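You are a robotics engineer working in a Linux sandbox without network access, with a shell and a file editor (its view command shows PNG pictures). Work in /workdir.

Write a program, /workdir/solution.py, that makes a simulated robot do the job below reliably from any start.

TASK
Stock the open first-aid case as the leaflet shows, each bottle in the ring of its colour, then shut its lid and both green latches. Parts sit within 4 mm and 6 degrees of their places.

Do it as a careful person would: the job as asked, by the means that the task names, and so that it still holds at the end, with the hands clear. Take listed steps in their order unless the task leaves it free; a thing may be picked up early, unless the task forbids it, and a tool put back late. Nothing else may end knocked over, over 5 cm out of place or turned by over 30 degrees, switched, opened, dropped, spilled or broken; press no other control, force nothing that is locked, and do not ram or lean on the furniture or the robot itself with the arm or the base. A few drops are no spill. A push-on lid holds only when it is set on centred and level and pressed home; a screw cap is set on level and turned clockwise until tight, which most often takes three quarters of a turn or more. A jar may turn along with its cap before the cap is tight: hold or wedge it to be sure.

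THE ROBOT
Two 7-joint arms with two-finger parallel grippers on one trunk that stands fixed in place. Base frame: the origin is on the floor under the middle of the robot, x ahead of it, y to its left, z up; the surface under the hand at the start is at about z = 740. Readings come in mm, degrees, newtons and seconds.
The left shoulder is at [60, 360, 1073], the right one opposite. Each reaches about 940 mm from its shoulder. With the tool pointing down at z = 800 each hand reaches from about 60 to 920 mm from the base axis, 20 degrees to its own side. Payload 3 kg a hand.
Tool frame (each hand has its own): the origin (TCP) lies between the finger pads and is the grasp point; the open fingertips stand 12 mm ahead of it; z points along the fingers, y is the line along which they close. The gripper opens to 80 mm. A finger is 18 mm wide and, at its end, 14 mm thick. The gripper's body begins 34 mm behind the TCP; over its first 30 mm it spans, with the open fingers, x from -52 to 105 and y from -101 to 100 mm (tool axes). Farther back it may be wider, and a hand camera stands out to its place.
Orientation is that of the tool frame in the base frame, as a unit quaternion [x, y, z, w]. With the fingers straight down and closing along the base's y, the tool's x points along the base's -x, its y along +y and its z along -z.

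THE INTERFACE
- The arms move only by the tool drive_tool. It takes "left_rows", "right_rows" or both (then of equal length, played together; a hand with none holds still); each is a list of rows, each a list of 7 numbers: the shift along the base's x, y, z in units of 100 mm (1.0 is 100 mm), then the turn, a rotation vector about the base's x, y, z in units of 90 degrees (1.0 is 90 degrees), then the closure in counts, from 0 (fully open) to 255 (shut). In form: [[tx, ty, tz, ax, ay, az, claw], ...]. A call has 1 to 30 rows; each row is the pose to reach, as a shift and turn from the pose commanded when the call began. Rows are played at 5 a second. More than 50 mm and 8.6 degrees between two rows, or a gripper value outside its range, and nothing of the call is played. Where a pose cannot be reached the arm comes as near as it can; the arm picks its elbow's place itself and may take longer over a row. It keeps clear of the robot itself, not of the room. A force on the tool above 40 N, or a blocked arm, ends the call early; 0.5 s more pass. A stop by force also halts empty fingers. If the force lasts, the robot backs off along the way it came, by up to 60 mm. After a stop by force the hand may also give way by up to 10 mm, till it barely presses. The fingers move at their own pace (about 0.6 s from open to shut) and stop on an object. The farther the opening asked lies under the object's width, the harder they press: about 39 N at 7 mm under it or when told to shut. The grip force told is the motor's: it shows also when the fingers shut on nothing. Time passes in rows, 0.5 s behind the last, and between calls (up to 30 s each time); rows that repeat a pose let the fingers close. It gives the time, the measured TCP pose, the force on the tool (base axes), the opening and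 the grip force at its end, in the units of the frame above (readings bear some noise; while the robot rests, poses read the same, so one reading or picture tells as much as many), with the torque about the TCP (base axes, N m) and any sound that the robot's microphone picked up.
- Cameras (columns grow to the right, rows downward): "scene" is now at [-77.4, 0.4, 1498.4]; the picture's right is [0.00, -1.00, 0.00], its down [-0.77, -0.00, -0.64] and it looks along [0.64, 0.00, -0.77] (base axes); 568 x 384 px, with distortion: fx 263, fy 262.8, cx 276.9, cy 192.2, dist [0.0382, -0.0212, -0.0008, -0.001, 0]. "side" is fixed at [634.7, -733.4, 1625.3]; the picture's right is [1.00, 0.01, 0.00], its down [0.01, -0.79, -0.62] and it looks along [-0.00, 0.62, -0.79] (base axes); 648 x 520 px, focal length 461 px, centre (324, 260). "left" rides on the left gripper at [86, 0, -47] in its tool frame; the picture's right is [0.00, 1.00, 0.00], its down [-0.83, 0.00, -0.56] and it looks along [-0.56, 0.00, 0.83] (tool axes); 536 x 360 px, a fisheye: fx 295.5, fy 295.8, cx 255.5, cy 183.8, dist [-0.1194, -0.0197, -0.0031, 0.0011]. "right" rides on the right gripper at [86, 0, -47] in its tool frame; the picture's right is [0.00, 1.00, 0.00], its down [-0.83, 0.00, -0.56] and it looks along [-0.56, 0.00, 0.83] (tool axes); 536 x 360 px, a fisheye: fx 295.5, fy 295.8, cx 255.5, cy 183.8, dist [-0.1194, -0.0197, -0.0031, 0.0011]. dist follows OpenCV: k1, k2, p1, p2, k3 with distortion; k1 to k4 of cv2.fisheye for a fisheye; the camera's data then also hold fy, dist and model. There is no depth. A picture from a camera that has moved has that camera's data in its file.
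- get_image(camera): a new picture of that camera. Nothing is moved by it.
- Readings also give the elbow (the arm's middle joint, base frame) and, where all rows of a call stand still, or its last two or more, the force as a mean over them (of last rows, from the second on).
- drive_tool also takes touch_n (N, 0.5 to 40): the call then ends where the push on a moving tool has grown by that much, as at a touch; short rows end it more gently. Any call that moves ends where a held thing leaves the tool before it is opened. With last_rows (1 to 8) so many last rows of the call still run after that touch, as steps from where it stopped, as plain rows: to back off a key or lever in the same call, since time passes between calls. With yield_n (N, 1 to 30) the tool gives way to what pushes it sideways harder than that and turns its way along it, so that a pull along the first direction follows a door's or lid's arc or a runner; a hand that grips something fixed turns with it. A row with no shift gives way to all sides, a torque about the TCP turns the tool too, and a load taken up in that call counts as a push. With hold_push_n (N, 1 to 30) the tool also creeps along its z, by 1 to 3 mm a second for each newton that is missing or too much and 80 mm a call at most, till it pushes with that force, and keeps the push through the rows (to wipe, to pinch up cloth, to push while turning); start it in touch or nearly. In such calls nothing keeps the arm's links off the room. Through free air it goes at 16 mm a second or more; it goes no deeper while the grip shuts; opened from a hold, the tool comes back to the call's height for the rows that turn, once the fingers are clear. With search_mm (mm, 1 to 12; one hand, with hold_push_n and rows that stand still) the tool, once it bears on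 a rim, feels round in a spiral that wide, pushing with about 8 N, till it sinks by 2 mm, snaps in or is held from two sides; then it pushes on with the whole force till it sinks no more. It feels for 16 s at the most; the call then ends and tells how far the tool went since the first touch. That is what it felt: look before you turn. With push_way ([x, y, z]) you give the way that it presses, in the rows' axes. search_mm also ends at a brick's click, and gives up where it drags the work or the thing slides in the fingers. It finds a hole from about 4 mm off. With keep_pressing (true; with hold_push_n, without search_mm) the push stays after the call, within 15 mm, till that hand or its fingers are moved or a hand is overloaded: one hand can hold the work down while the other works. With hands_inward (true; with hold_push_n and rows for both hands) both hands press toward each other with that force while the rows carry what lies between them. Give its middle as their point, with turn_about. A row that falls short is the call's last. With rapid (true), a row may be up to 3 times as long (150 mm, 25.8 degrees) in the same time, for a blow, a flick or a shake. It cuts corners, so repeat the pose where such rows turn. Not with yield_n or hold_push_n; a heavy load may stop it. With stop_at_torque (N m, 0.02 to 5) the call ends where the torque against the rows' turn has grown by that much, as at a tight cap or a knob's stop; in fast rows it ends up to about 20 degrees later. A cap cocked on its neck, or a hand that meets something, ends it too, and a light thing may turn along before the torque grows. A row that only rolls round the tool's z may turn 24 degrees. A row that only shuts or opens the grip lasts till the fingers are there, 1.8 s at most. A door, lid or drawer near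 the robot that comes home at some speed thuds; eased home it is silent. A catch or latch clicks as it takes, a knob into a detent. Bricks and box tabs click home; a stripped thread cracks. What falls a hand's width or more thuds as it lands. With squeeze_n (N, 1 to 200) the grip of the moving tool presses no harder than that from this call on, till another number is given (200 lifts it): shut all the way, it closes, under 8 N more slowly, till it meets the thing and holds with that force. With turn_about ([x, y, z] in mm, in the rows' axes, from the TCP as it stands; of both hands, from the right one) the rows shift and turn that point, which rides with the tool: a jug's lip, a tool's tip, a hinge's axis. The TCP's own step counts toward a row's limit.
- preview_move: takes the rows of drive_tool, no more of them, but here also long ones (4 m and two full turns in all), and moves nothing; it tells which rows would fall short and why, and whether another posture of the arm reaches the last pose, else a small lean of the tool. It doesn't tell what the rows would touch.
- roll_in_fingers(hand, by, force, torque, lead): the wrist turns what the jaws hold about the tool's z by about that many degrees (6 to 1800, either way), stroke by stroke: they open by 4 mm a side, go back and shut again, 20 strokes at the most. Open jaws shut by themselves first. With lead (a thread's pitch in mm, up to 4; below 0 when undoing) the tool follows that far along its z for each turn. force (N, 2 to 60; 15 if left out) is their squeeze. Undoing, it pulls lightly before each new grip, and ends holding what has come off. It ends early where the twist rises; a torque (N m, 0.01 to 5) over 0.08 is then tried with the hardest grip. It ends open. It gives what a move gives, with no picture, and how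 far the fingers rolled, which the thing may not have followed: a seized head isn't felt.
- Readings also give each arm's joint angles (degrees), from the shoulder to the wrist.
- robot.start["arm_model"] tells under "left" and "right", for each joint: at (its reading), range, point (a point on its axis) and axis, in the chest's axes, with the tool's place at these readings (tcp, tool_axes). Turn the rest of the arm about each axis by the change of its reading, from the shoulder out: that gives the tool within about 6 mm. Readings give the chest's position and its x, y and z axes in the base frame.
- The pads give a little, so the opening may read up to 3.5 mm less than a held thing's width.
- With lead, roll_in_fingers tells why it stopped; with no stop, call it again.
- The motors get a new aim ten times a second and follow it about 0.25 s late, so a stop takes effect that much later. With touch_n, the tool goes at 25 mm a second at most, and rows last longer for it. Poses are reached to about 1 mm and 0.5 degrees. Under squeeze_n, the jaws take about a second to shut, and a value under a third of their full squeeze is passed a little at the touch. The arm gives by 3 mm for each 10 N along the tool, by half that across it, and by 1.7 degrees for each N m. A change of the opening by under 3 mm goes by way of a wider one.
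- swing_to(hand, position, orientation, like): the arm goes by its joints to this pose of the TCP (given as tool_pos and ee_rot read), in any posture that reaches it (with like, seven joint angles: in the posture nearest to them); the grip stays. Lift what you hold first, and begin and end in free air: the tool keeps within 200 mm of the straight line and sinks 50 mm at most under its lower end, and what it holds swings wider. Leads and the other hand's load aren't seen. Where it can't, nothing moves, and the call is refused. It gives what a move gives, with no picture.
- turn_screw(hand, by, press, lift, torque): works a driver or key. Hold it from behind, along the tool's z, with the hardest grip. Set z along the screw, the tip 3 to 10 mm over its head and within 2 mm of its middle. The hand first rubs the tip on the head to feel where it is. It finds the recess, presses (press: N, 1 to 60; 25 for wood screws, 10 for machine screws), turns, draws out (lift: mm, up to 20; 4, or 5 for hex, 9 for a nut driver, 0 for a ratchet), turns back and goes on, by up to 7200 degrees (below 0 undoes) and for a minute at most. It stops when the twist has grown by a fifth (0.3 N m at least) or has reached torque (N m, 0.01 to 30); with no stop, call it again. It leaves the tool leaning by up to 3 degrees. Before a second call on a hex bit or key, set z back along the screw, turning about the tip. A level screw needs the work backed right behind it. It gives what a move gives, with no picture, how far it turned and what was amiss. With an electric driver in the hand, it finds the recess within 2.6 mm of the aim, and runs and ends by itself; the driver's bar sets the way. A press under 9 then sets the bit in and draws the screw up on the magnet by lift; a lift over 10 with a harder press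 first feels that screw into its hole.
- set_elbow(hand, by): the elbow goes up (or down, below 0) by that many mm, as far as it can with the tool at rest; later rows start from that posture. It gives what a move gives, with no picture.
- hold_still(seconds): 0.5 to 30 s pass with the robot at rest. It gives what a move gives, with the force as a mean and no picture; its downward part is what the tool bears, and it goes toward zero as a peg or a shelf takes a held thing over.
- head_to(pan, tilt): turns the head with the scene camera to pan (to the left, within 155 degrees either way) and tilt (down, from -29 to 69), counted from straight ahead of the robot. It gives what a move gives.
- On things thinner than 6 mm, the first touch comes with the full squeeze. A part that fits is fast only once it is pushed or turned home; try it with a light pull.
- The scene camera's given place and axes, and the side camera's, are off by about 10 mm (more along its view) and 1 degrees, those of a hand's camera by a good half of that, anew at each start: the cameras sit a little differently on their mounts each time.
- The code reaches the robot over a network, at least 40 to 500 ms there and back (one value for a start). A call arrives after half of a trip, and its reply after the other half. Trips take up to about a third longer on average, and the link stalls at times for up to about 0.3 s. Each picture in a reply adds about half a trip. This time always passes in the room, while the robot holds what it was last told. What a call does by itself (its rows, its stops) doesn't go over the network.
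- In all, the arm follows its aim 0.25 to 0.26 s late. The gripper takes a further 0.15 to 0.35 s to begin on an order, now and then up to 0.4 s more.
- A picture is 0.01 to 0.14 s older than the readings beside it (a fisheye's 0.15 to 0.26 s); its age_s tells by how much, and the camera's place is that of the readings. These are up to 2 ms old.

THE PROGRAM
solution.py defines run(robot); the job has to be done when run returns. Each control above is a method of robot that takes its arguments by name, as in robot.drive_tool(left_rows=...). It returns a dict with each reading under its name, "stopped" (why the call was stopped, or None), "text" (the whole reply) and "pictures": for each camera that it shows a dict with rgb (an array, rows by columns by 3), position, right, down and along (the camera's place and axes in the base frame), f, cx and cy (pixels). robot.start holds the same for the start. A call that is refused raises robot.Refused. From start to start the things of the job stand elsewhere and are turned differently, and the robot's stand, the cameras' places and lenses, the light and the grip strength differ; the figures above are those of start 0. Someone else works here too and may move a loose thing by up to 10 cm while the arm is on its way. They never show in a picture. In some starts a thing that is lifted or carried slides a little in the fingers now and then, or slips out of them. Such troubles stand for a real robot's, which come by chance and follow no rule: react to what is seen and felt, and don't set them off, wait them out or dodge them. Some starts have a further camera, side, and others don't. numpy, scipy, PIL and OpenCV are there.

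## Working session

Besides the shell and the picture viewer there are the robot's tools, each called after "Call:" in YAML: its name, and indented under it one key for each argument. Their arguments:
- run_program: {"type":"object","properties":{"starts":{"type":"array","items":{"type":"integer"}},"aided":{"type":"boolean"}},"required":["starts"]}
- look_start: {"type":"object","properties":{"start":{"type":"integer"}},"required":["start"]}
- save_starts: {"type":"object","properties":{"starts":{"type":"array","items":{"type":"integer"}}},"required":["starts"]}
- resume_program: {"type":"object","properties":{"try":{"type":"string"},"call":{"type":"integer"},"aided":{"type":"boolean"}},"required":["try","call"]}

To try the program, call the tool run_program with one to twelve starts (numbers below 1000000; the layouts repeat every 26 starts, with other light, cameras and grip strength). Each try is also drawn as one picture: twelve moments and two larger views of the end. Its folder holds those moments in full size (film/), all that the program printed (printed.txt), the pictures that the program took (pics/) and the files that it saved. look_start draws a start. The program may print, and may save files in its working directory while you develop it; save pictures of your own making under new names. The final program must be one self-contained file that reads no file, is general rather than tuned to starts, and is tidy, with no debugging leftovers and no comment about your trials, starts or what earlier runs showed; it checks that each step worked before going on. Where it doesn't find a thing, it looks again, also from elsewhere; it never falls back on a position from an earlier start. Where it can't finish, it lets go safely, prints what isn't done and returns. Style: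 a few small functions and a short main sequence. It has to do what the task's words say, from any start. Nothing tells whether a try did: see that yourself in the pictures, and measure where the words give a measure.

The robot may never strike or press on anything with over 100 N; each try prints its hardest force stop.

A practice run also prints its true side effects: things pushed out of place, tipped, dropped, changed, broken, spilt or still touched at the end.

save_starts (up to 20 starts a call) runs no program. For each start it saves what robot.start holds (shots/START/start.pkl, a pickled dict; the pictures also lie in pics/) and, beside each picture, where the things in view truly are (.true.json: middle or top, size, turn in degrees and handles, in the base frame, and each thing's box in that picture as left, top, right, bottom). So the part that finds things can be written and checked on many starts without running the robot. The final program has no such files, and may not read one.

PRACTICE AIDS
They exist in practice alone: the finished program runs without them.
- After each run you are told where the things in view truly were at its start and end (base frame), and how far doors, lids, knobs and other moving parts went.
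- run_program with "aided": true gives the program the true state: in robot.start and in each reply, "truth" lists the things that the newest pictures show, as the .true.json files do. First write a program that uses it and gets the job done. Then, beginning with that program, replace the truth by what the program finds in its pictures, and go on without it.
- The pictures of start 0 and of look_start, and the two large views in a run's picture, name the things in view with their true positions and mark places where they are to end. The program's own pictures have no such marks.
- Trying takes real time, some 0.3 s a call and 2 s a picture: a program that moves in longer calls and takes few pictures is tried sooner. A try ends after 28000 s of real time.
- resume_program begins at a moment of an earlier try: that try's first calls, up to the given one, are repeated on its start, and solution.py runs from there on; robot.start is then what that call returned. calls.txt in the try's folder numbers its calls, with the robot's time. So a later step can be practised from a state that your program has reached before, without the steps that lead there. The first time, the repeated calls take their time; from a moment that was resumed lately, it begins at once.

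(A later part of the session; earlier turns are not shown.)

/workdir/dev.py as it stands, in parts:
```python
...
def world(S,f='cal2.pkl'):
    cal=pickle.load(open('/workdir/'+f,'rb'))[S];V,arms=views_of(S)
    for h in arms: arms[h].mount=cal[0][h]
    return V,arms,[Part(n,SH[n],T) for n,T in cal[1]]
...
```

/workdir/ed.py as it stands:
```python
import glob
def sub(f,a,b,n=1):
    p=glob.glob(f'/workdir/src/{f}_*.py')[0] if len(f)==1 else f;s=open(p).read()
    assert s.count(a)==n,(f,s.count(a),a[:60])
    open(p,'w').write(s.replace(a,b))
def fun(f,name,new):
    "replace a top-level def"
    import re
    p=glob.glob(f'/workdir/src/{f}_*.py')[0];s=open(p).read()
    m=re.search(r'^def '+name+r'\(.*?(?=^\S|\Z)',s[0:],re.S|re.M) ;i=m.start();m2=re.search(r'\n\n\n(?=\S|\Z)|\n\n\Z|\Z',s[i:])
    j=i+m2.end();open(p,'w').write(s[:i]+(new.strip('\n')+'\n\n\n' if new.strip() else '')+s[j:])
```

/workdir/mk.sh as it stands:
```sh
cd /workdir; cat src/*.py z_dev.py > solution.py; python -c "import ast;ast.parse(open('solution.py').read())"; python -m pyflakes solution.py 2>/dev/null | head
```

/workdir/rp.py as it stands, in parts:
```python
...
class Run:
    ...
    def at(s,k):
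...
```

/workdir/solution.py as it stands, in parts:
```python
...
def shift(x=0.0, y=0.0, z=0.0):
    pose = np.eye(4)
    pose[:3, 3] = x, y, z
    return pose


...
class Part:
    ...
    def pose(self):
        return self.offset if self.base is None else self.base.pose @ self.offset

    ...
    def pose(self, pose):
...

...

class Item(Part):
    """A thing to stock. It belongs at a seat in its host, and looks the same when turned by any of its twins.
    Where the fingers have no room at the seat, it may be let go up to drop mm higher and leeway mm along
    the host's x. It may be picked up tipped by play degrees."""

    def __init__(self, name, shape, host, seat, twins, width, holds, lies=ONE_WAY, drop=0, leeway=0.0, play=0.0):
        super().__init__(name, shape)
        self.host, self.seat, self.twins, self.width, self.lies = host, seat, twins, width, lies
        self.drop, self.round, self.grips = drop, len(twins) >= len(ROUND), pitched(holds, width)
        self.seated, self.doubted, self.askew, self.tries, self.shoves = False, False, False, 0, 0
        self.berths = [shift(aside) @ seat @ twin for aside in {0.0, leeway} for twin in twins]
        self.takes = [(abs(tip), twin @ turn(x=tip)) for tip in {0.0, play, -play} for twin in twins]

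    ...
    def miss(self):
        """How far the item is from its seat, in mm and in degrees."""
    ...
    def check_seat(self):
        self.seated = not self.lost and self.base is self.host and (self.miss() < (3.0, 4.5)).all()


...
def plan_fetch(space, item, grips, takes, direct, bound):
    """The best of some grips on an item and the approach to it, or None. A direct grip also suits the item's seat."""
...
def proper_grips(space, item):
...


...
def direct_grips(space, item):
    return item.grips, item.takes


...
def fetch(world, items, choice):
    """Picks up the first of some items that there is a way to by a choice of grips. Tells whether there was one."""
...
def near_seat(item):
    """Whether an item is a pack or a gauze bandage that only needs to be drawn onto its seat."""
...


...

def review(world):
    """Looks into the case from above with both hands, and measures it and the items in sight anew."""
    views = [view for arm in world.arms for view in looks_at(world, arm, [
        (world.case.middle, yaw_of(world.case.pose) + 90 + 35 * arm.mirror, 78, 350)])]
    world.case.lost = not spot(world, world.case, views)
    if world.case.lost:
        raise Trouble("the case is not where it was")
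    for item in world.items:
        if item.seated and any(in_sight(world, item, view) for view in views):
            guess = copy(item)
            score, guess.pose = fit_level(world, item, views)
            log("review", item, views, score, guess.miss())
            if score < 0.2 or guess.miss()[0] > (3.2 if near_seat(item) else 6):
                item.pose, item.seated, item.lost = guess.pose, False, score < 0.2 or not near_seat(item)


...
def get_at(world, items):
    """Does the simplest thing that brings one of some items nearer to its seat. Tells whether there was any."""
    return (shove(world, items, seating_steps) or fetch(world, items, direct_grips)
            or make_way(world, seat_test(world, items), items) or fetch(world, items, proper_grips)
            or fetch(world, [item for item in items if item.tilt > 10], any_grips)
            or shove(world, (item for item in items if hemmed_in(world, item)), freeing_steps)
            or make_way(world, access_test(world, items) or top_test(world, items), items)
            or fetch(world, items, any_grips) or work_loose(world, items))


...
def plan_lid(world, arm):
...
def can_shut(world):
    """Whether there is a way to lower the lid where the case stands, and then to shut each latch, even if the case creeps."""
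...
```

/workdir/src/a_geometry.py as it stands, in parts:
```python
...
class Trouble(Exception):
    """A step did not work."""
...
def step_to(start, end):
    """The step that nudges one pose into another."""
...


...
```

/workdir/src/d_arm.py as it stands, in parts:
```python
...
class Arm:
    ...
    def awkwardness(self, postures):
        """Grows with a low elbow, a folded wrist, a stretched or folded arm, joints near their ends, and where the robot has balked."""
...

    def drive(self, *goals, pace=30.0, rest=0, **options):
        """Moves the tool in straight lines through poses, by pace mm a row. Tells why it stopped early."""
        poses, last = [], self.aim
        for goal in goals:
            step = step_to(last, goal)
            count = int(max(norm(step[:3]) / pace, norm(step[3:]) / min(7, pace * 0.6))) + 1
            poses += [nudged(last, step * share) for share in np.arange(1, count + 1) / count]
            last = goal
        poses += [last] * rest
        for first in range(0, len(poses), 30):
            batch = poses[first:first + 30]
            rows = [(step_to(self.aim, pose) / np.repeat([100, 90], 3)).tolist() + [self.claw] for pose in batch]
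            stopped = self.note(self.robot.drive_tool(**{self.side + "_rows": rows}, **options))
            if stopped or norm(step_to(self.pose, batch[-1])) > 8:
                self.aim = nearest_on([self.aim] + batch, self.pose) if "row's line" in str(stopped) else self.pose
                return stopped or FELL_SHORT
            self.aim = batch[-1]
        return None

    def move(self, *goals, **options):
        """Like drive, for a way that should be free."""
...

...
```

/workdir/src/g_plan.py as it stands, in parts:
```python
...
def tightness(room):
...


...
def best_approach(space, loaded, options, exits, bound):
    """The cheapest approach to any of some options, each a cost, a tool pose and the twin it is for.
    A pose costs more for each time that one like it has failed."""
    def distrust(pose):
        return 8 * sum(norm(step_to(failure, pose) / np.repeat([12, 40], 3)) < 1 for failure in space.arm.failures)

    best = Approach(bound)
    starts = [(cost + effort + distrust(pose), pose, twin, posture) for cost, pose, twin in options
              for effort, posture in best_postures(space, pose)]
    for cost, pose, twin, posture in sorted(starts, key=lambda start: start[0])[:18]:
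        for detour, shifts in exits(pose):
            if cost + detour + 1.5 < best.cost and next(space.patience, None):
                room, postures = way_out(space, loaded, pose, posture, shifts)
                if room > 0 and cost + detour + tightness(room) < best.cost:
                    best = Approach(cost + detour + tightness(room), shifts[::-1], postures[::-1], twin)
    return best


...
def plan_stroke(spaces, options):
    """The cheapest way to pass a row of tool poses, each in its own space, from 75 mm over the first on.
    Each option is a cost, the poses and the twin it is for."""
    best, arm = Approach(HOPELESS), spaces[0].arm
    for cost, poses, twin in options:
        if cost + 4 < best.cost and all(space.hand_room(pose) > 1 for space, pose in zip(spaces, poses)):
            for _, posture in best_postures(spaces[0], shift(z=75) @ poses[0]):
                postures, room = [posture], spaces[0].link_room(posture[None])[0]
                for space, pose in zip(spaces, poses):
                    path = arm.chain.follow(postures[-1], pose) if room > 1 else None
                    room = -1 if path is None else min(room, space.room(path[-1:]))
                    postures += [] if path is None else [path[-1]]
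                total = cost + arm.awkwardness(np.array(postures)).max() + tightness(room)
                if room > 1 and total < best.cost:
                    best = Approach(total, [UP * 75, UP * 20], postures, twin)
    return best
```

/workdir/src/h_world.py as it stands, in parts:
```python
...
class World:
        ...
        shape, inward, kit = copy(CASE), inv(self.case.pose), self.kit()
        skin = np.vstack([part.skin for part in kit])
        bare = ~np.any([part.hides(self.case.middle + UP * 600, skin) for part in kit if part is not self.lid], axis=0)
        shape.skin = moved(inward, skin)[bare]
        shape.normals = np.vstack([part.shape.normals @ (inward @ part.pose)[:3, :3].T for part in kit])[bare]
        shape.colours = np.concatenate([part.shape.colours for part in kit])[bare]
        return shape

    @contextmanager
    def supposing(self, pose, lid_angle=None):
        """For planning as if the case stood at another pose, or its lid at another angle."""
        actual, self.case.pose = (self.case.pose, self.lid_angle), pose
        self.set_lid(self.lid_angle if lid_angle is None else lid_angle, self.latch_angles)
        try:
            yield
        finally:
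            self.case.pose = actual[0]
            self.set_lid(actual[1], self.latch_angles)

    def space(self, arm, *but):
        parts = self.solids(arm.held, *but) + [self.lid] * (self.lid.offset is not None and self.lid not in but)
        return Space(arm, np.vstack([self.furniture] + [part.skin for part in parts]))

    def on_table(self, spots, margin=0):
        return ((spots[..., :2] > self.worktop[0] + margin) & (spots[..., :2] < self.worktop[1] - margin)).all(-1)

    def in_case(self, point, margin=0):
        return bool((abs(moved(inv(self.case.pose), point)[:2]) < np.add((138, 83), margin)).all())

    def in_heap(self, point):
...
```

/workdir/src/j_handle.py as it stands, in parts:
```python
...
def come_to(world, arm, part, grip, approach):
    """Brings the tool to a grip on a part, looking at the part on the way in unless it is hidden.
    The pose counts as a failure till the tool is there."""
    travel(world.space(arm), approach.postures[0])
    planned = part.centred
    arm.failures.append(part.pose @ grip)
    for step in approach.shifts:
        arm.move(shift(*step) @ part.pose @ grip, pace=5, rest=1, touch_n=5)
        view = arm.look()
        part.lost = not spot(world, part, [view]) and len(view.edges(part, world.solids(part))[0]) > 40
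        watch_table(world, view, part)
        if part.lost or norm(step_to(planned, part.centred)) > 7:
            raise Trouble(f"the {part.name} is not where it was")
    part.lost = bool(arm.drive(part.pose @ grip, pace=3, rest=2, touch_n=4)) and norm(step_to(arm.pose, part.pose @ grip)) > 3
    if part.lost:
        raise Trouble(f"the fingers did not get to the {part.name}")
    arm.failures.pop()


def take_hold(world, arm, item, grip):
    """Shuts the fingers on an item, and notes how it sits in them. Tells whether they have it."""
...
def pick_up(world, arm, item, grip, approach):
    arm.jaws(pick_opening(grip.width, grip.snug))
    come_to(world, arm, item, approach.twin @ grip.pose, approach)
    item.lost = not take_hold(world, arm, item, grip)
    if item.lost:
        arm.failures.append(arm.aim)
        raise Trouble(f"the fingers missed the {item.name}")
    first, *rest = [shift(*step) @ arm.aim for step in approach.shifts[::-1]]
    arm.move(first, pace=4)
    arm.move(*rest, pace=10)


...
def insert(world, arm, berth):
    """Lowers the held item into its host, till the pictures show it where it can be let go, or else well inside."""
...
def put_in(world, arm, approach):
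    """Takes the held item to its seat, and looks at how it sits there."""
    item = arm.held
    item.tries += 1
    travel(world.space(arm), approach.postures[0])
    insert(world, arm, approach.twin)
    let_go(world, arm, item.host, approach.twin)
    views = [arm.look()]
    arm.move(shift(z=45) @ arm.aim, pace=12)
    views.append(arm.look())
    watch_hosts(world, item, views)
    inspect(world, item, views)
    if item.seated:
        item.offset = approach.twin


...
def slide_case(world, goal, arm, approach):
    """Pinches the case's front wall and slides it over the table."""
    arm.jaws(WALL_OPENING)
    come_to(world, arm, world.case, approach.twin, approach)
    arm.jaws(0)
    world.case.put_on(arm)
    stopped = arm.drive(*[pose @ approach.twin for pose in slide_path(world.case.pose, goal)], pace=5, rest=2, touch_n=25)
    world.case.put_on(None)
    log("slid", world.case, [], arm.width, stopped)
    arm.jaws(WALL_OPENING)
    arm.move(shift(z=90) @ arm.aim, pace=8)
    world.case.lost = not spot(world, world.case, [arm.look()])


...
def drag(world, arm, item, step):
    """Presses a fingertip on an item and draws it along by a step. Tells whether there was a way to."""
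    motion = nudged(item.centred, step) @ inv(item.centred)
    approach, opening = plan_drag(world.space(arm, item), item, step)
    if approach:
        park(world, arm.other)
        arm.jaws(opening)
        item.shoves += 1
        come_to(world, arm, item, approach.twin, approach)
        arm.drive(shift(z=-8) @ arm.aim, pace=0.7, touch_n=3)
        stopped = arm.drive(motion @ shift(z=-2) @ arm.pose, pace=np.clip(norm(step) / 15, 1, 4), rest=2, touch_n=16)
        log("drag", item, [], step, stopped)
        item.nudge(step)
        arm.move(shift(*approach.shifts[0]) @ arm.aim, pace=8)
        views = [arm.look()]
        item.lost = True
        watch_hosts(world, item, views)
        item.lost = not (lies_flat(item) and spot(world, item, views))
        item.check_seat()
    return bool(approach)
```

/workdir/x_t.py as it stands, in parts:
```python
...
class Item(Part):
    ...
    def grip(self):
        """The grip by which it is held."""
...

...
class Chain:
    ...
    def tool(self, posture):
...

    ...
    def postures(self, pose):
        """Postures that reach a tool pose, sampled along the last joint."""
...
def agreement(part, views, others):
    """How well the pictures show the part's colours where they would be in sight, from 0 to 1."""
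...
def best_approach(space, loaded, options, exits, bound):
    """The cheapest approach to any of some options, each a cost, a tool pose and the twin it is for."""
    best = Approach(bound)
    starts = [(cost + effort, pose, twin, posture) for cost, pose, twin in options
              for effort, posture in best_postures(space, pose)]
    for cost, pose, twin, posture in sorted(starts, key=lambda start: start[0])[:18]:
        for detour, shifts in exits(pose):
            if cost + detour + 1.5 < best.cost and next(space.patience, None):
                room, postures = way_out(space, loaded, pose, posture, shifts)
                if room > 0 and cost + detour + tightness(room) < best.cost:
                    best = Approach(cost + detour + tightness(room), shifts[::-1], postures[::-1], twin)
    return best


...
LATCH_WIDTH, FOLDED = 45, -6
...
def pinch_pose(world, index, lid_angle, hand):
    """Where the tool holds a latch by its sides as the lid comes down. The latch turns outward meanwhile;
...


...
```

View /workdir/v1.png

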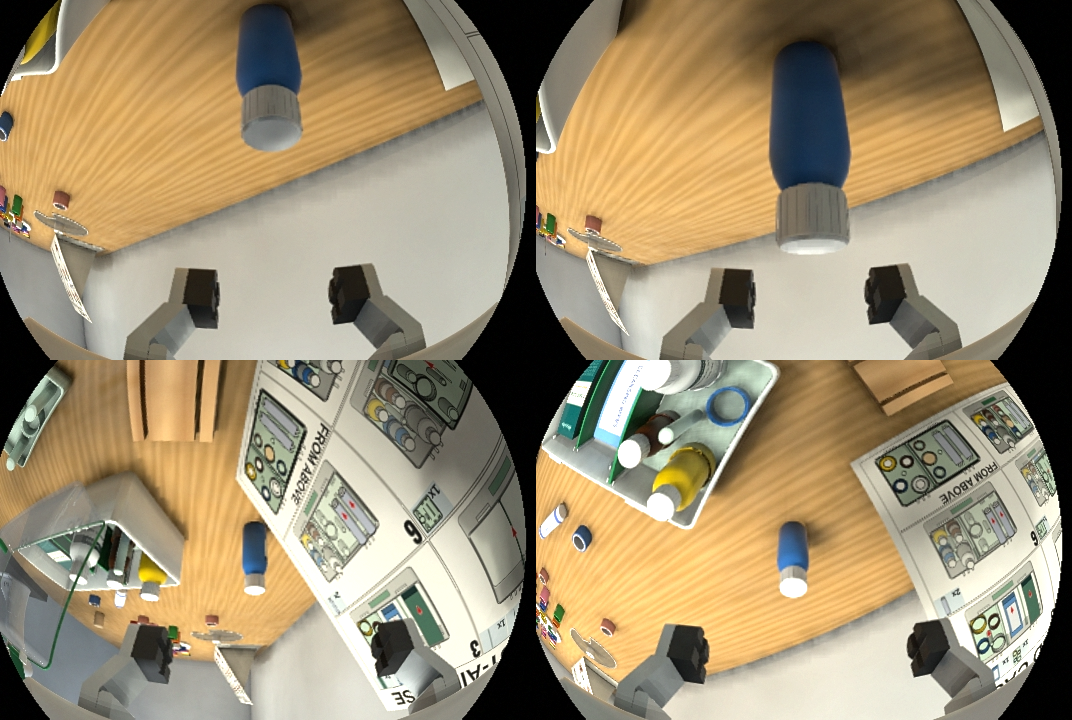

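```bash
cd /workdir && cat src/l_shut.py; cat chk.py final.py
```

```text
# ---------------------------------------------------------------- shutting the case

LATCH_WIDTH, FOLDED = 45, -6
FINGERTIP_PATH = [(-17, 45), (-19, -5), (-17, -17), (-9, -23), (-2, -24), (-22, -15), (-25, 50)]


def leaning(best_lean, asides):
    """Costs and turns of the tool in the case's frame, with the fingers leaning toward the hinge; cheapest first."""
    return sorted([(abs(lean - best_lean) / 8 + abs(aside) / 8, turn(y=aside) @ downward(-90, -lean) @ twin)
                   for lean, aside, twin in product(range(0, 61, 5), asides, TWO_WAYS)], key=lambda option: option[0])


def look_at_case(world):
    """Measures the case, its lid and its latches anew from the front."""
    middle = np.mean([part.middle for part in (world.case, *world.latches)], axis=0)
    views = [view for arm in world.arms for view in looks_at(world, arm, [
        (middle, yaw_of(world.case.pose) + 90 + 40 * arm.mirror, 58, 380)])]
    world.case.lost = not spot(world, world.case, views, enough=0.1)
    if world.case.lost:
        raise Trouble("the case is not where it was")
    log("lid", world.case, views, find_lid(world, views), world.lid_angle, np.array(world.latch_angles))
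    find_lid(world, views)


def pinch_pose(world, index, lid_angle, hand):
    """Where the tool holds a latch by its sides as the lid comes down. The latch turns outward meanwhile;
    below a lid angle of zero it folds back."""
    latch_angle = np.interp(lid_angle, (FOLDED, 0, world.lid_angle * 0.75, world.lid_angle), (65, 100, 100, world.latch_angles[index]))
    latch = HINGE @ turn(x=-max(lid_angle, 0)) @ shift(80 * SIDES[index]) @ LATCH_PIVOT @ turn(x=-latch_angle)
    return world.case.pose @ shift(*moved(latch, (0, 0, -25))) @ hand @ shift(z=-3)


def plan_lid(world, arm):
    angles, spaces = np.linspace(world.lid_angle, FOLDED, 8), []
    for lid_angle in angles:
        with world.supposing(world.case.pose, max(lid_angle, 0)):
            spaces.append(world.space(arm, *world.latches).with_hand(pick_opening(LATCH_WIDTH)))
    return plan_stroke(spaces, [(cost, [pinch_pose(world, index, lid_angle, hand) for lid_angle in angles], (index, hand))
                                for cost, hand in leaning(15, [0]) for index in (0, 1)])


def lower_lid(world):
    """Takes the lid by a latch and eases it down."""
    arm, approach = min(((arm, plan_lid(world, arm)) for arm in world.arms), key=lambda plan: plan[1].cost)
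    if not approach:
        raise Trouble("the lid cannot be got at")
    index, hand = approach.twin
    park(world, arm.other)
    arm.jaws(pick_opening(LATCH_WIDTH))
    travel(world.space(arm), approach.postures[0])
    view = arm.look()
    spot(world, world.case, [view], LIKELY_STILL)
    if agreement(world.latches[index], [view], []) < 0.1:
        raise Trouble("the latch is not where it was")
    poses = [pinch_pose(world, index, lid_angle, hand) for lid_angle in np.arange(FOLDED, world.lid_angle, 3)[::-1]]
    arm.move(pinch_pose(world, index, world.lid_angle, hand), pace=5, rest=2, touch_n=4)
    arm.jaws(0, squeeze=6)
    log("pinch", world.case, [view], arm.side, approach.cost, arm.width, agreement(world.latches[index], [view], []))
    if abs(arm.width - LATCH_WIDTH) < 4 and not arm.drive(*poses[:-5], pace=6, touch_n=15):
        arm.drive(*poses[-5:], pace=1.5, touch_n=10)
    log("home", world.case, [], moved(inv(world.case.pose), arm.pose[:3, 3]), arm.width)
    arm.jaws(pick_opening(LATCH_WIDTH))
    arm.move(shift(z=60) @ arm.aim, pace=8)
    find_lid(world, [arm.look()])


def fingertip_poses(world, index, hand):
    """The tool poses that take the fingertips' leading edge round a latch's pivot, and away again."""
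    pivot = world.case.pose @ HINGE @ shift(80 * SIDES[index]) @ LATCH_PIVOT
    corners = moved(hand, list(product((-9, 9), (-14, 14), [12])))
    _, ahead, above = corners[corners[:, 1].argmax()]
    return [pivot @ shift(0, y - ahead, z - above) @ hand for y, z in FINGERTIP_PATH]


def plan_latch(world, arm, index):
    space = world.space(arm, world.latches[index]).with_hand(0)
    return plan_stroke([space] * len(FINGERTIP_PATH), [(cost, fingertip_poses(world, index, hand), hand)
                                                        for cost, hand in leaning(28, (0, 15, -15, 30, -30, 42, -42))])


def can_shut(world):
    """Whether there is a way to lower the lid where the case stands, and then to shut each latch, even if the case creeps."""
    def can_latch(creep, bound):
        with world.supposing(shift(*creep) @ world.case.pose, 0):
            return all(any(plan_latch(world, arm, index).cost < bound for arm in world.arms) for index in (0, 1))

    return (can_latch((0, 0), 10) and any(plan_lid(world, arm) for arm in world.arms)
            and all(can_latch(creep, HOPELESS) for creep in product((8, -8), repeat=2)))


def shut_latch(world, index):
    """Folds a latch down with the fingertips till it snaps over its catch."""
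    arm, approach = min(((arm, plan_latch(world, arm, index)) for arm in world.arms), key=lambda plan: plan[1].cost)
    if not approach:
        raise Trouble("a latch cannot be got at")
    park(world, arm.other)
    travel(world.space(arm), approach.postures[0])
    arm.jaws(0)
    poses = fingertip_poses(world, index, approach.twin)
    arm.move(poses[0], pace=5, touch_n=5)
    arm.clicks = 0
    world.pressed[index] = not arm.drive(*poses[1:-2], pace=3, rest=2, touch_n=7) or arm.clicks > 0
    if arm.clicks:
        world.latch_angles[index] = 0
    log("latch", world.case, [], arm.side, approach.cost, arm.clicks, step_to(arm.pose, poses[-3]))
    arm.move(*poses[-2:], pace=8)


"""chk.py < lines: 'start cx cy yaw | x y yaw (low tall carton wipes) | x y (spirit lotion saline iodine) | carrier x y yaw | gauze x y x y | pink x y x y | blue x y x y'"""
import sys,numpy as np
N=[('low',-52,0,90),('tall',34,0,90),('cart',-95,0,0),('wip',-9,0,0),('spi',64.7,51),('lot',107.3,-51),('sal',112.7,26),('iod',59.3,-26),('car',86,0,0),('g',-69.5,0),('g',-109.5,0),('p',-.5,-50),('p',-.5,-50),('b',-.5,50),('b',-.5,50)]
for l in sys.stdin:
    v=[float(x) for x in l.replace('|',' ').split()]
    s,cx,cy,yaw=v[:4];v=v[4:];a=np.radians(yaw);R=np.array([[np.cos(a),np.sin(a)],[-np.sin(a),np.cos(a)]]);out=[]
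    for n in N:
        k=len(n)-1;p=R@(np.array(v[:2])-(cx,cy))+(0,2.5);d=p-n[1:3]
        if n[0]=='g': d=min((p-m[1:3] for m in N if m[0]=='g'),key=np.linalg.norm)
        out.append(f"{n[0]} {np.linalg.norm(d):.1f}"+(f"/{abs((v[2]-yaw-n[3]+90)%180-90):.0f}" if k==3 else ''));v=v[k:]
    print(int(s),' '.join(out))
import glob,re,sys,subprocess
s=''.join(open(f).read() for f in sorted(glob.glob('src/*.py')))
s=s.replace("""                score = agreement(item, [view], world.solids(item) + [world.lid])
                if score < 0.3:
                    log("watch", item, [view], score)
                item.lost = score < 0.05
""","""                item.lost = agreement(item, [view], world.solids(item) + [world.lid]) < 0.05
""")
s=s.replace("stopped = arm.drive(*[pose @ approach.twin","arm.drive(*[pose @ approach.twin").replace("stopped = arm.drive(motion","arm.drive(motion")
s=''.join(l for l in s.splitlines(True) if not re.match(r'\s*log\(',l) and not l.rstrip().endswith('# log'))
s=s.rstrip('\n')+'\n'
out=sys.argv[1] if sys.argv[1:] else 'solution.py'
open(out,'w').write(s);compile(s,out,'exec')
print(len(s.splitlines()),'lines',subprocess.run(['python','-m','pyflakes',out],capture_output=True,text=True))
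```

```bash
cd /workdir && cat > e1.py <<'E'
from ed import *
sub('g','''    """The cheapest approach to any of some options, each a cost, a tool pose and the twin it is for.
    A pose costs more for each time that one like it has failed."""
    def distrust(pose):
        return 8 * sum(norm(step_to(failure, pose) / np.repeat([12, 40], 3)) < 1 for failure in space.arm.failures)

''','''    """The cheapest approach to any of some options, each a cost, a tool pose and the twin it is for."""
''')
sub('g','effort + distrust(pose)','effort + space.arm.distrust(pose)')
sub('g','''total = cost + arm.awkwardness(np.array(postures)).max() + tightness(room)''','''total = cost + arm.awkwardness(np.array(postures)).max() + tightness(room) + arm.distrust(poses[0])''')
sub('d','''    def drive(self, *goals''','''    @contextmanager
    def trying(self, pose):
        """Notes a tool pose as a failure if there is trouble meanwhile."""
        try:
            yield
        except Trouble:
            self.failures.append(pose)
            raise

    def distrust(self, pose):
        """Grows with each failure at a tool pose like this one."""
        return 8 * sum(norm(step_to(failure, pose) / np.repeat([12, 40], 3)) < 1 for failure in self.failures)

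    def drive(self, *goals''')
sub('j','''    arm.failures.append(part.pose @ grip)
''','')
sub('j','''    arm.failures.pop()
''','')
sub('j','''"""Brings the tool to a grip on a part, looking at the part on the way in unless it is hidden.
    The pose counts as a failure till the tool is there."""''','''"""Brings the tool to a grip on a part, looking at the part on the way in unless it is hidden."""''')
sub('j','''    come_to(world, arm, item, approach.twin @ grip.pose, approach)
    item.lost = not take_hold(world, arm, item, grip)
    if item.lost:
        arm.failures.append(arm.aim)
        raise Trouble(f"the fingers missed the {item.name}")
''','''    with arm.trying(item.pose @ approach.twin @ grip.pose):
        come_to(world, arm, item, approach.twin @ grip.pose, approach)
        item.lost = not take_hold(world, arm, item, grip)
        if item.lost:
            raise Trouble(f"the fingers missed the {item.name}")
''')
sub('j','''    insert(world, arm, approach.twin)
''','''    with arm.trying(arm.chain.tool(approach.postures[-1])):
        insert(world, arm, approach.twin)
''')
sub('j','''    come_to(world, arm, world.case, approach.twin, approach)
''','''    with arm.trying(world.case.pose @ approach.twin):
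        come_to(world, arm, world.case, approach.twin, approach)
''')
sub('j','''        come_to(world, arm, item, approach.twin, approach)
''','''        with arm.trying(item.pose @ approach.twin):
            come_to(world, arm, item, approach.twin, approach)
''')
sub('l','''    if agreement(world.latches[index], [view], []) < 0.1:
        raise Trouble("the latch is not where it was")
    poses = [pinch_pose(world, index, lid_angle, hand) for lid_angle in np.arange(FOLDED, world.lid_angle, 3)[::-1]]
    arm.move(pinch_pose(world, index, world.lid_angle, hand), pace=5, rest=2, touch_n=4)
''','''    pinch = pinch_pose(world, index, world.lid_angle, hand)
    with arm.trying(pinch):
        if agreement(world.latches[index], [view], []) < 0.1:
            raise Trouble("the latch is not where it was")
        arm.move(pinch, pace=5, rest=2, touch_n=4)
    poses = [pinch_pose(world, index, lid_angle, hand) for lid_angle in np.arange(FOLDED, world.lid_angle, 3)[::-1]]
''')
E
python e1.py; sh mk.sh; python chk.py <<E
125 588 -67 -156 635 -44 114 556 -78 114 674 -27 24 596 -60 -156 550 -139 469 -63 496 -134 524 -66 510 -100 -156 652 -37 687 -22 568 -20 568 -20 609 -111 608 -111
126 548 -69 97 556 -121 -173 546 -35 -173 560 -163 97 551 -77 97 492 -10 589 44 512 41 569 -7 540 17 96 561 -178 558 -137 598 -64 599 -63 500 -75 499 -75
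127 687 61 -1 635 59 -91 721 58 -91 592 60 0 677 59 -1 753 109 793 7 800 84 746 34 773 58 -2 578 60 618 60 686 10 686 9 688 109 686 109
128 638 83 22 590 62 112 670 94 112 550 46 -158 631 78 -158 678 153 756 74 733 147 703 80 717 113 21 575 54 537 40 656 33 657 33 620 126 620 125
129 670 19 162 720 3 71 639 32 -108 762 -9 161 679 17 161 594 -8 586 102 556 31 624 64 590 47 161 735 -1 774 -14 686 70 686 70 654 -25 654 -26
130 513 1 138 554 -32 -132 490 26 -132 586 -60 138 522 -2 137 434 6 471 112 415 58 490 61 452 59 138 595 -70 565 -44 548 40 547 39 480 -34 481 -35
131 396 -57 40 357 -92 130 424 -38 -50 324 -119 -141 391 -65 40 417 22 516 -29 470 34 463 -40 466 -4 40 312 -129 343 -103 428 -97 429 -97 364 -20 364 -20
132 526 73 171 577 67 81 493 80 -99 621 61 171 532 75 171 456 35 429 143 412 67 473 110 443 89 171 634 58 595 65 534 125 535 125 518 27 518 26
133 443 -1 -137 479 35 133 416 -23 133 512 65 -138 448 7 -138 430 -80 329 -33 378 -93 382 -19 379 -56 -138 523 74 492 48 408 38 409 37 476 -36 476 -36
134 628 45 84 625 -8 174 634 78 174 620 -50 -96 629 34 86 587 115 694 144 618 159 663 100 640 130 83 617 -64 622 -23 680 40 679 39 581 51 581 50
147 574 75 -29 527 98 -119 603 57 -119 490 119 151 565 78 151 654 88 644 -22 685 43 614 22 649 32 -29 476 127 512 107 548 31 549 30 596 118 597 118
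E
python final.py; python lint.py; cat sheet.py
```

```text
125 low 0.7/0 tall 0.6/0 cart 1.0/0 wip 1.3/0 spi 1.9 lot 1.5 sal 1.4 iod 2.0 car 1.6/0 g 1.6 g 1.8 p 1.5 p 1.5 b 1.5 b 0.8
126 low 1.1/0 tall 0.3/0 cart 2.1/0 wip 0.9/0 spi 0.7 lot 1.0 sal 1.5 iod 0.3 car 0.3/1 g 2.9 g 1.2 p 2.3 p 1.2 b 1.0 b 1.9
127 low 0.4/0 tall 0.1/0 cart 0.2/1 wip 1.0/0 spi 0.8 lot 1.4 sal 1.5 iod 2.5 car 1.0/1 g 0.7 g 0.6 p 1.5 p 0.6 b 0.8 b 1.4
128 low 1.1/0 tall 0.7/0 cart 1.2/0 wip 0.8/0 spi 2.0 lot 1.6 sal 0.7 iod 1.4 car 1.7/1 g 0.8 g 0.5 p 1.7 p 1.2 b 0.9 b 1.9
129 low 2.3/1 tall 0.6/0 cart 1.3/1 wip 1.6/1 spi 1.0 lot 1.8 sal 0.7 iod 1.6 car 1.4/1 g 2.1 g 1.8 p 1.4 p 1.4 b 2.2 b 1.8
130 low 0.7/0 tall 0.7/0 cart 1.0/0 wip 1.3/1 spi 2.7 lot 2.0 sal 1.8 iod 2.2 car 1.9/0 g 1.1 g 1.4 p 0.6 p 1.6 b 1.7 b 0.7
131 low 0.8/0 tall 1.0/0 cart 1.3/1 wip 0.4/0 spi 2.6 lot 3.4 sal 2.8 iod 3.3 car 2.5/0 g 1.8 g 1.5 p 1.5 p 0.6 b 1.4 b 1.4
132 low 0.8/0 tall 0.8/0 cart 0.9/0 wip 3.4/0 spi 1.5 lot 0.7 sal 1.1 iod 1.2 car 1.6/0 g 0.6 g 0.4 p 0.7 p 0.4 b 1.5 b 1.1
133 low 1.3/0 tall 0.8/0 cart 1.4/1 wip 0.1/1 spi 1.4 lot 2.3 sal 2.5 iod 2.4 car 1.9/1 g 2.2 g 0.3 p 0.5 p 1.6 b 0.6 b 0.6
134 low 1.0/0 tall 0.6/0 cart 0.6/0 wip 1.9/2 spi 0.8 lot 2.6 sal 1.7 iod 1.1 car 0.6/1 g 2.0 g 1.8 p 1.0 p 1.2 b 1.6 b 0.6
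147 low 0.3/0 tall 0.8/0 cart 0.3/0 wip 0.8/0 spi 2.0 lot 2.8 sal 2.3 iod 2.1 car 1.3/0 g 1.5 g 0.5 p 1.7 p 1.1 b 1.3 b 1.3
2691 lines CompletedProcess(args=['python', '-m', 'pyflakes', 'solution.py'], returncode=1, stdout='', stderr='
python3.13: No module named pyflakes\n')
unused local proper_grips space
unused local direct_grips space
unused local guesses score
undefined []
longest [(37, 'leaflet_steps'), (30, 'locate'), (27, 'meet_the_case'), (24, 'case_stands'), (23, 'lower_lid'), (23, 'insert'), (23, 'guesses'), (23, 'calibrate')] maxline 150
35 # ---------------------------------------------------------------- poses
98 # ---------------------------------------------------------------- the parts
388 # ---------------------------------------------------------------- the arms' geometry
480 # ---------------------------------------------------------------- moving an arm
483 LINK_BALLS = np.array([                       # link, centre, radius; for the right arm
490 HAND_BOXES = np.array([                       # x, y and z ranges in the tool frame
706 # ---------------------------------------------------------------- measuring in pictures
762     def imprint(self, part, others):
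904 # ---------------------------------------------------------------- finding things
906 HUES = {                                      # logs of red / green, blue / green and brightness, and their spreads
1077 # ---------------------------------------------------------------- planning moves
1403 # ---------------------------------------------------------------- knowing where things are
1740 # ---------------------------------------------------------------- making way
1846 # ---------------------------------------------------------------- handling one item
1957     item.imprint, arm.held = view.imprint(item, world.solids(item)), item
2041         item.imprint = views and views[0].imprint(item, world.solids(item))
2060     item.imprint = views[0].imprint(item, world.solids(item)) if item.width >= 5 else None
2308 # ---------------------------------------------------------------- stocking the case
2514 # ---------------------------------------------------------------- shutting the case
2620 # ---------------------------------------------------------------- the job
2690         print("Stopped:", trouble)
2691     print("Not done: " + ", ".join(undone(world)) if undone(world) else "The case is stocked and latched.")
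import sys,glob,cv2,numpy as np
d=sorted(glob.glob(f'runs/*{sys.argv[1]}'))[-1];fs=sorted(glob.glob(d+'/pics/*.png'),key=lambda f:int(f.split('/')[-1].split('_')[0]))
sel=eval('fs['+sys.argv[2]+']');cols=int(sys.argv[3]) if sys.argv[3:] else 3
W=1600//cols;ims=[]
for f in sel:
    im=cv2.imread(f);im=cv2.resize(im,(W,W*360//536),interpolation=cv2.INTER_AREA);im=cv2.convertScaleAbs(im,alpha=min(2,110/im.mean()));cv2.putText(im,f'{fs.index(f)}:'+f.split('/')[-1][:-4],(3,14),0,.5,(0,255,255),1);ims.append(im)
while len(ims)%cols: ims.append(ims[0]*0)
cv2.imwrite('v1.png',np.vstack([np.hstack(ims[i:i+cols]) for i in range(0,len(ims),cols)]));print(len(fs))
```

```bash
cd /workdir && grep -E "(insp|review|drag) (wipes|syrup)" runs/041_start13[1-4]/log.txt runs/041_start126/log.txt | cut -c15-150; echo; grep -hE "review (wipes|syrup)" runs/03[568]*/log.txt runs/041*/log.txt | awk '{print $7}' | tr -d '[' | sort -n | tail -12 | xargs; grep -hE "review (gauze)" runs/03[568]*/log.txt runs/041*/log.txt | awk '{print $7}' | tr -d '[' | sort -n | tail -12 | xargs; grep -hE "review [a-z]* (bottle|roll|carrier)" runs/03[568]*/log.txt runs/041*/log.txt | awk '{print $7,$4}' | tr -d '[' | sort -n | tail -16 | xargs;  grep -E " drag " -A4 runs/03[568]*/log.txt runs/041*/log.txt | cut -c6-130 | head -40
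```

```text
131/log.txt:389s #54 insp syrup carton 0.71 0.86 [-0.4 0.0 -0.0 -0.0 0.0 -0.0] [0.4 0.0] 0.77
131/log.txt:455s #67 insp wipes pack 0.76 0.91 [4.1 2.1 -0.0 0.0 0.0 0.7] [4.6 0.7] 0.85
131/log.txt:480s #69 drag wipes pack [-1.9 -4.2 0.0 -0.0 -0.0 -0.7] None
131/log.txt:838s #159 review syrup carton 0.61 [0.7 0.0]
131/log.txt:838s #160 review wipes pack 0.73 [0.2 0.1]
132/log.txt:345s #55 insp syrup carton 0.69 0.84 [-0.7 -0.6 -0.0 0.0 0.0 0.1] [1.0 0.1] 0.81
132/log.txt:420s #68 insp wipes pack 0.82 0.97 [4.6 -1.3 -0.0 0.0 -0.0 -0.7] [4.8 0.7] 0.86
132/log.txt:437s #70 drag wipes pack [4.4 -2.0 0.0 -0.0 0.0 0.7] None
132/log.txt:821s #164 review syrup carton 0.64 [0.6 0.4]
132/log.txt:821s #165 review wipes pack 0.81 [3.1 0.6]
133/log.txt:381s #51 insp syrup carton 0.71 0.86 [-0.9 -0.2 -0.0 0.0 -0.0 -0.2] [0.9 0.2] 0.84
133/log.txt:479s #67 insp wipes pack 0.80 0.95 [-0.0 0.2 -0.0 0.0 0.0 -0.0] [0.2 0.0] 0.88
133/log.txt:948s #160 review syrup carton 0.65 [0.8 0.1]
133/log.txt:948s #161 review wipes pack 0.77 [0.4 0.1]
134/log.txt:338s #51 insp wipes pack 0.76 0.91 [-1.2 1.1 -0.0 -0.0 -0.0 2.8] [1.7 2.8] 0.83
134/log.txt:367s #53 drag syrup carton [-5.4 -49.7 0.0 0.0 0.0 0.0] None
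134/log.txt:482s #71 insp syrup carton 0.79 0.94 [0.0 -0.2 -0.0 -0.0 -0.0 0.1] [0.2 0.1] 0.77
134/log.txt:833s #160 review syrup carton 0.72 [0.5 0.1]
134/log.txt:833s #161 review wipes pack 0.81 [1.5 2.6]
126/log.txt:325s #51 insp syrup carton 0.73 0.88 [0.2 0.2 -0.0 -0.0 -0.0 0.1] [0.3 0.1] 0.80
126/log.txt:389s #64 insp wipes pack 0.79 0.94 [0.6 -0.5 -0.0 0.0 0.0 0.1] [0.8 0.1] 0.84
126/log.txt:733s #150 review syrup carton 0.73 [0.7 0.2]
126/log.txt:733s #151 review wipes pack 0.79 [0.7 0.3]

1.6 1.6 1.6 1.6 1.7 1.7 1.8 1.8 1.9 2.2 2.8 3.1
1.9 1.9 2.0 2.0 2.0 2.1 2.1 2.1 2.2 2.3 2.4 2.8
2.0 spirit 2.1 blue 2.1 bottle 2.3 bottle 2.3 spirit 2.4 bottle 2.4 bottle 2.4 bottle 2.4 iodine 2.4 lotion 2.6 blue 2.8 blue 2.9 bottle 3.0 blue 3.0 pink 3.4 pink
035_start82/log.txt:456s #58 drag wipes pack [4.0 1.9 0.0 0.0 0.0 -0.0] None
035_start82/log.txt-460s #59 spot case 0.45 [0.5 -0.5 0.0 0.0 0.0 0.0]
035_start82/log.txt-460s #60 spot wipes pack 0.64 [-3.0 3.4 0.0 0.0 0.0 0.0]
035_start82/log.txt-477s #61 spot wipes pack 0.62 [0.1 0.1 0.0 0.0 0.0 0.0]
035_start82/log.txt-485s stopped: stopped in row 8 (right hand): the force on the tool changed by as much as was asked; the c
035_start82/log.txt:487s #62 drag wipes pack [2.7 -4.0 0.0 -0.0 -0.0 0.0] None
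035_start82/log.txt-491s #63 spot case 0.49 [0.5 1.1 0.0 -0.0 -0.0 0.0]
035_start82/log.txt-491s #64 spot wipes pack 0.66 [-0.3 -0.6 0.0 0.0 0.0 -0.1]
035_start82/log.txt-506s #65 spot syrup carton 0.70 [0.4 -0.5 -0.0 0.0 0.0 -0.1]
035_start82/log.txt-513s stopped: stopped in row 7 (left hand): the force on the tool changed by as much as was asked; the co
035_start82/log.txt:518s #66 drag syrup carton [-3.9 -44.8 0.0 0.0 0.0 0.0] None
035_start82/log.txt-521s #67 spot syrup carton 0.56 [-0.6 1.9 -0.0 0.0 0.0 -1.0]
035_start82/log.txt-521s #68 plan syrup carton left direct 19.58 [0.0 0.0 41.1]
035_start82/log.txt-536s #69 spot syrup carton 0.71 [-0.3 0.4 -0.0 0.0 0.0 -0.6]
035_start82/log.txt-541s #70 spot syrup carton 0.60 [-0.2 -0.0 -0.0 -0.0 0.0 0.1]

035_start82/log.txt:606s #82 drag syrup carton [-1.1 -4.0 0.0 -0.0 -0.0 -0.3] None
035_start82/log.txt-610s #83 spot case 0.49 [0.5 -0.2 0.0 -0.0 0.0 -0.2]
035_start82/log.txt-610s #84 spot syrup carton 0.69 [0.6 3.2 -0.0 0.0 0.0 0.4]
035_start82/log.txt-610s #85 plan bottle carrier right direct 12.67 [0.0 0.0 74.0]
035_start82/log.txt-626s #86 spot bottle carrier 0.43 [-0.0 -0.1 -0.0 -0.0 0.0 -0.2]

036_start101/log.txt:529s #72 drag wipes pack [4.3 2.8 0.0 -0.0 0.0 -0.2] None
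036_start101/log.txt-532s #73 spot case 0.71 [-0.2 -0.3 0.0 -0.0 -0.0 0.1]
036_start101/log.txt-532s #74 spot wipes pack 0.75 [-0.4 -0.9 -0.0 0.0 0.0 -0.0]
036_start101/log.txt-538s #75 spot wipes pack 0.81 [-0.2 -0.1 -0.0 0.0 0.0 0.0]
036_start101/log.txt-547s stopped: stopped in row 8 (left hand): the force on the tool changed by as much as was asked; the c
036_start101/log.txt:549s #76 drag wipes pack [5.8 1.2 0.0 -0.0 -0.0 -0.1] None
036_start101/log.txt-553s #77 spot case 0.70 [0.0 -0.1 0.0 -0.0 0.0 0.0]
036_start101/log.txt-553s #78 spot wipes pack 0.77 [-1.4 -0.3 -0.0 0.0 0.0 -0.0]
036_start101/log.txt-553s #79 plan bottle carrier right direct 6.41 [0.0 0.0 74.0]
036_start101/log.txt-570s #80 spot bottle carrier 0.63 [0.2 -0.6 -0.0 -0.0 0.0 -0.1]

036_start92/log.txt:507s #66 drag wipes pack [3.5 2.3 0.0 -0.0 -0.0 0.2] None
036_start92/log.txt-510s #67 spot case 0.46 [-0.2 -0.3 0.0 0.0 0.0 -0.0]
036_start92/log.txt-510s #68 spot wipes pack 0.64 [-4.1 -1.2 -0.0 -0.0 0.0 -0.2]
036_start92/log.txt-522s #69 spot wipes pack 0.70 [0.1 0.2 -0.0 -0.0 0.0 0.0]
036_start92/log.txt-530s stopped: stopped in row 6 (right hand): the force on the tool changed by as much as was asked; the c
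036_start92/log.txt:534s #70 drag wipes pack [6.0 6.1 0.0 -0.0 -0.0 0.3] None
036_start92/log.txt-537s #71 spot case 0.46 [0.3 0.4 -0.0 0.0 0.0 -0.0]
```

```bash
cd /workdir && cat > e1.py <<'E'
from ed import *
sub('b','(self.miss() < (3.0, 4.5)).all()','(self.miss() < self.tolerance).all()')
sub('b','''        self.berths = [shift(aside)''','''        self.tolerance = TOLERANCE * 0.75
        self.berths = [shift(aside)''')
sub('b','class Item(Part):','''TOLERANCE = np.array([4.0, 6.0])


class Item(Part):''')
sub('k','(3.2 if near_seat(item) else 6)','(item.tolerance[0] + 0.2 if near_seat(item) else 6)')
sub('k','''def review(world):''','''def settle_for(items):
    """Takes for seated those of some items that are only just within the task's tolerance. Tells whether there are any."""
    for item in items:
        if (item.miss() < TOLERANCE).all():
            item.tolerance = TOLERANCE
            item.check_seat()
    return any(item.seated for item in items)


def review(world):''')
sub('k','or fetch(world, items, any_grips) or work_loose','or settle_for(items) or fetch(world, items, any_grips) or work_loose')
E
python e1.py; sh mk.sh; cat > t1.py <<'E'
from rp import *
import dev;dev.log=lambda *a:None
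r=Run('041_start124');w,p,v=r.at(166)
arm=w.arms[1]
sp=w.space(arm,p);g,ap=plan_fetch(sp,p,*proper_grips(sp,p),False,45);T=p.pose@ap.twin@g.pose
try:
    with arm.trying(T): raise Trouble('x')
except Trouble: print(arm.distrust(T),arm.distrust(arm.chain.tool(ap.postures[-1])),settle_for([p]))
r=Run('041_start125');k=[i for i,x in enumerate(r.rec) if x['tag']=='lid'][0];w,p,v=r.at(k);print(can_shut(w),[plan_lid(w,a).cost for a in w.arms])
import time
for s in (125,128,133,147):
  r=Run(f'041_start{s}')
  for k,x in enumerate(r.rec):
    if x['tag']=='plan' and 'direct' in x['line']:
        w,p,v=r.at(k);arm=r.arms['left' if ' left ' in x['line'] else 'right'];sp=w.space(arm,p);old=float(x['line'].split('direct')[1].split()[0]);pl=plan_fetch(sp,p,*direct_grips(sp,p),True,18 if old<18 else 45)
        if not pl or abs(pl[1].cost-old)>1.5: print(s,x['line'],pl and pl[1].cost)
E
timeout 500 python t1.py; python final.py >/dev/null; python lint.py | head -5; cp solution.py tidy_042.py
```

```text
8 8 False
True [np.float64(3.7873535278455632), np.float64(1.9885891911990026)]
147 270s #39 plan syrup carton left direct 17.83 [0.0 0.0 41.1] None
unused local proper_grips space
unused local direct_grips space
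unused local guesses score
undefined []
longest [(37, 'leaflet_steps'), (30, 'locate'), (27, 'meet_the_case'), (24, 'case_stands'), (23, 'lower_lid'), (23, 'insert'), (23, 'guesses'), (23, 'calibrate')] maxline 150
```

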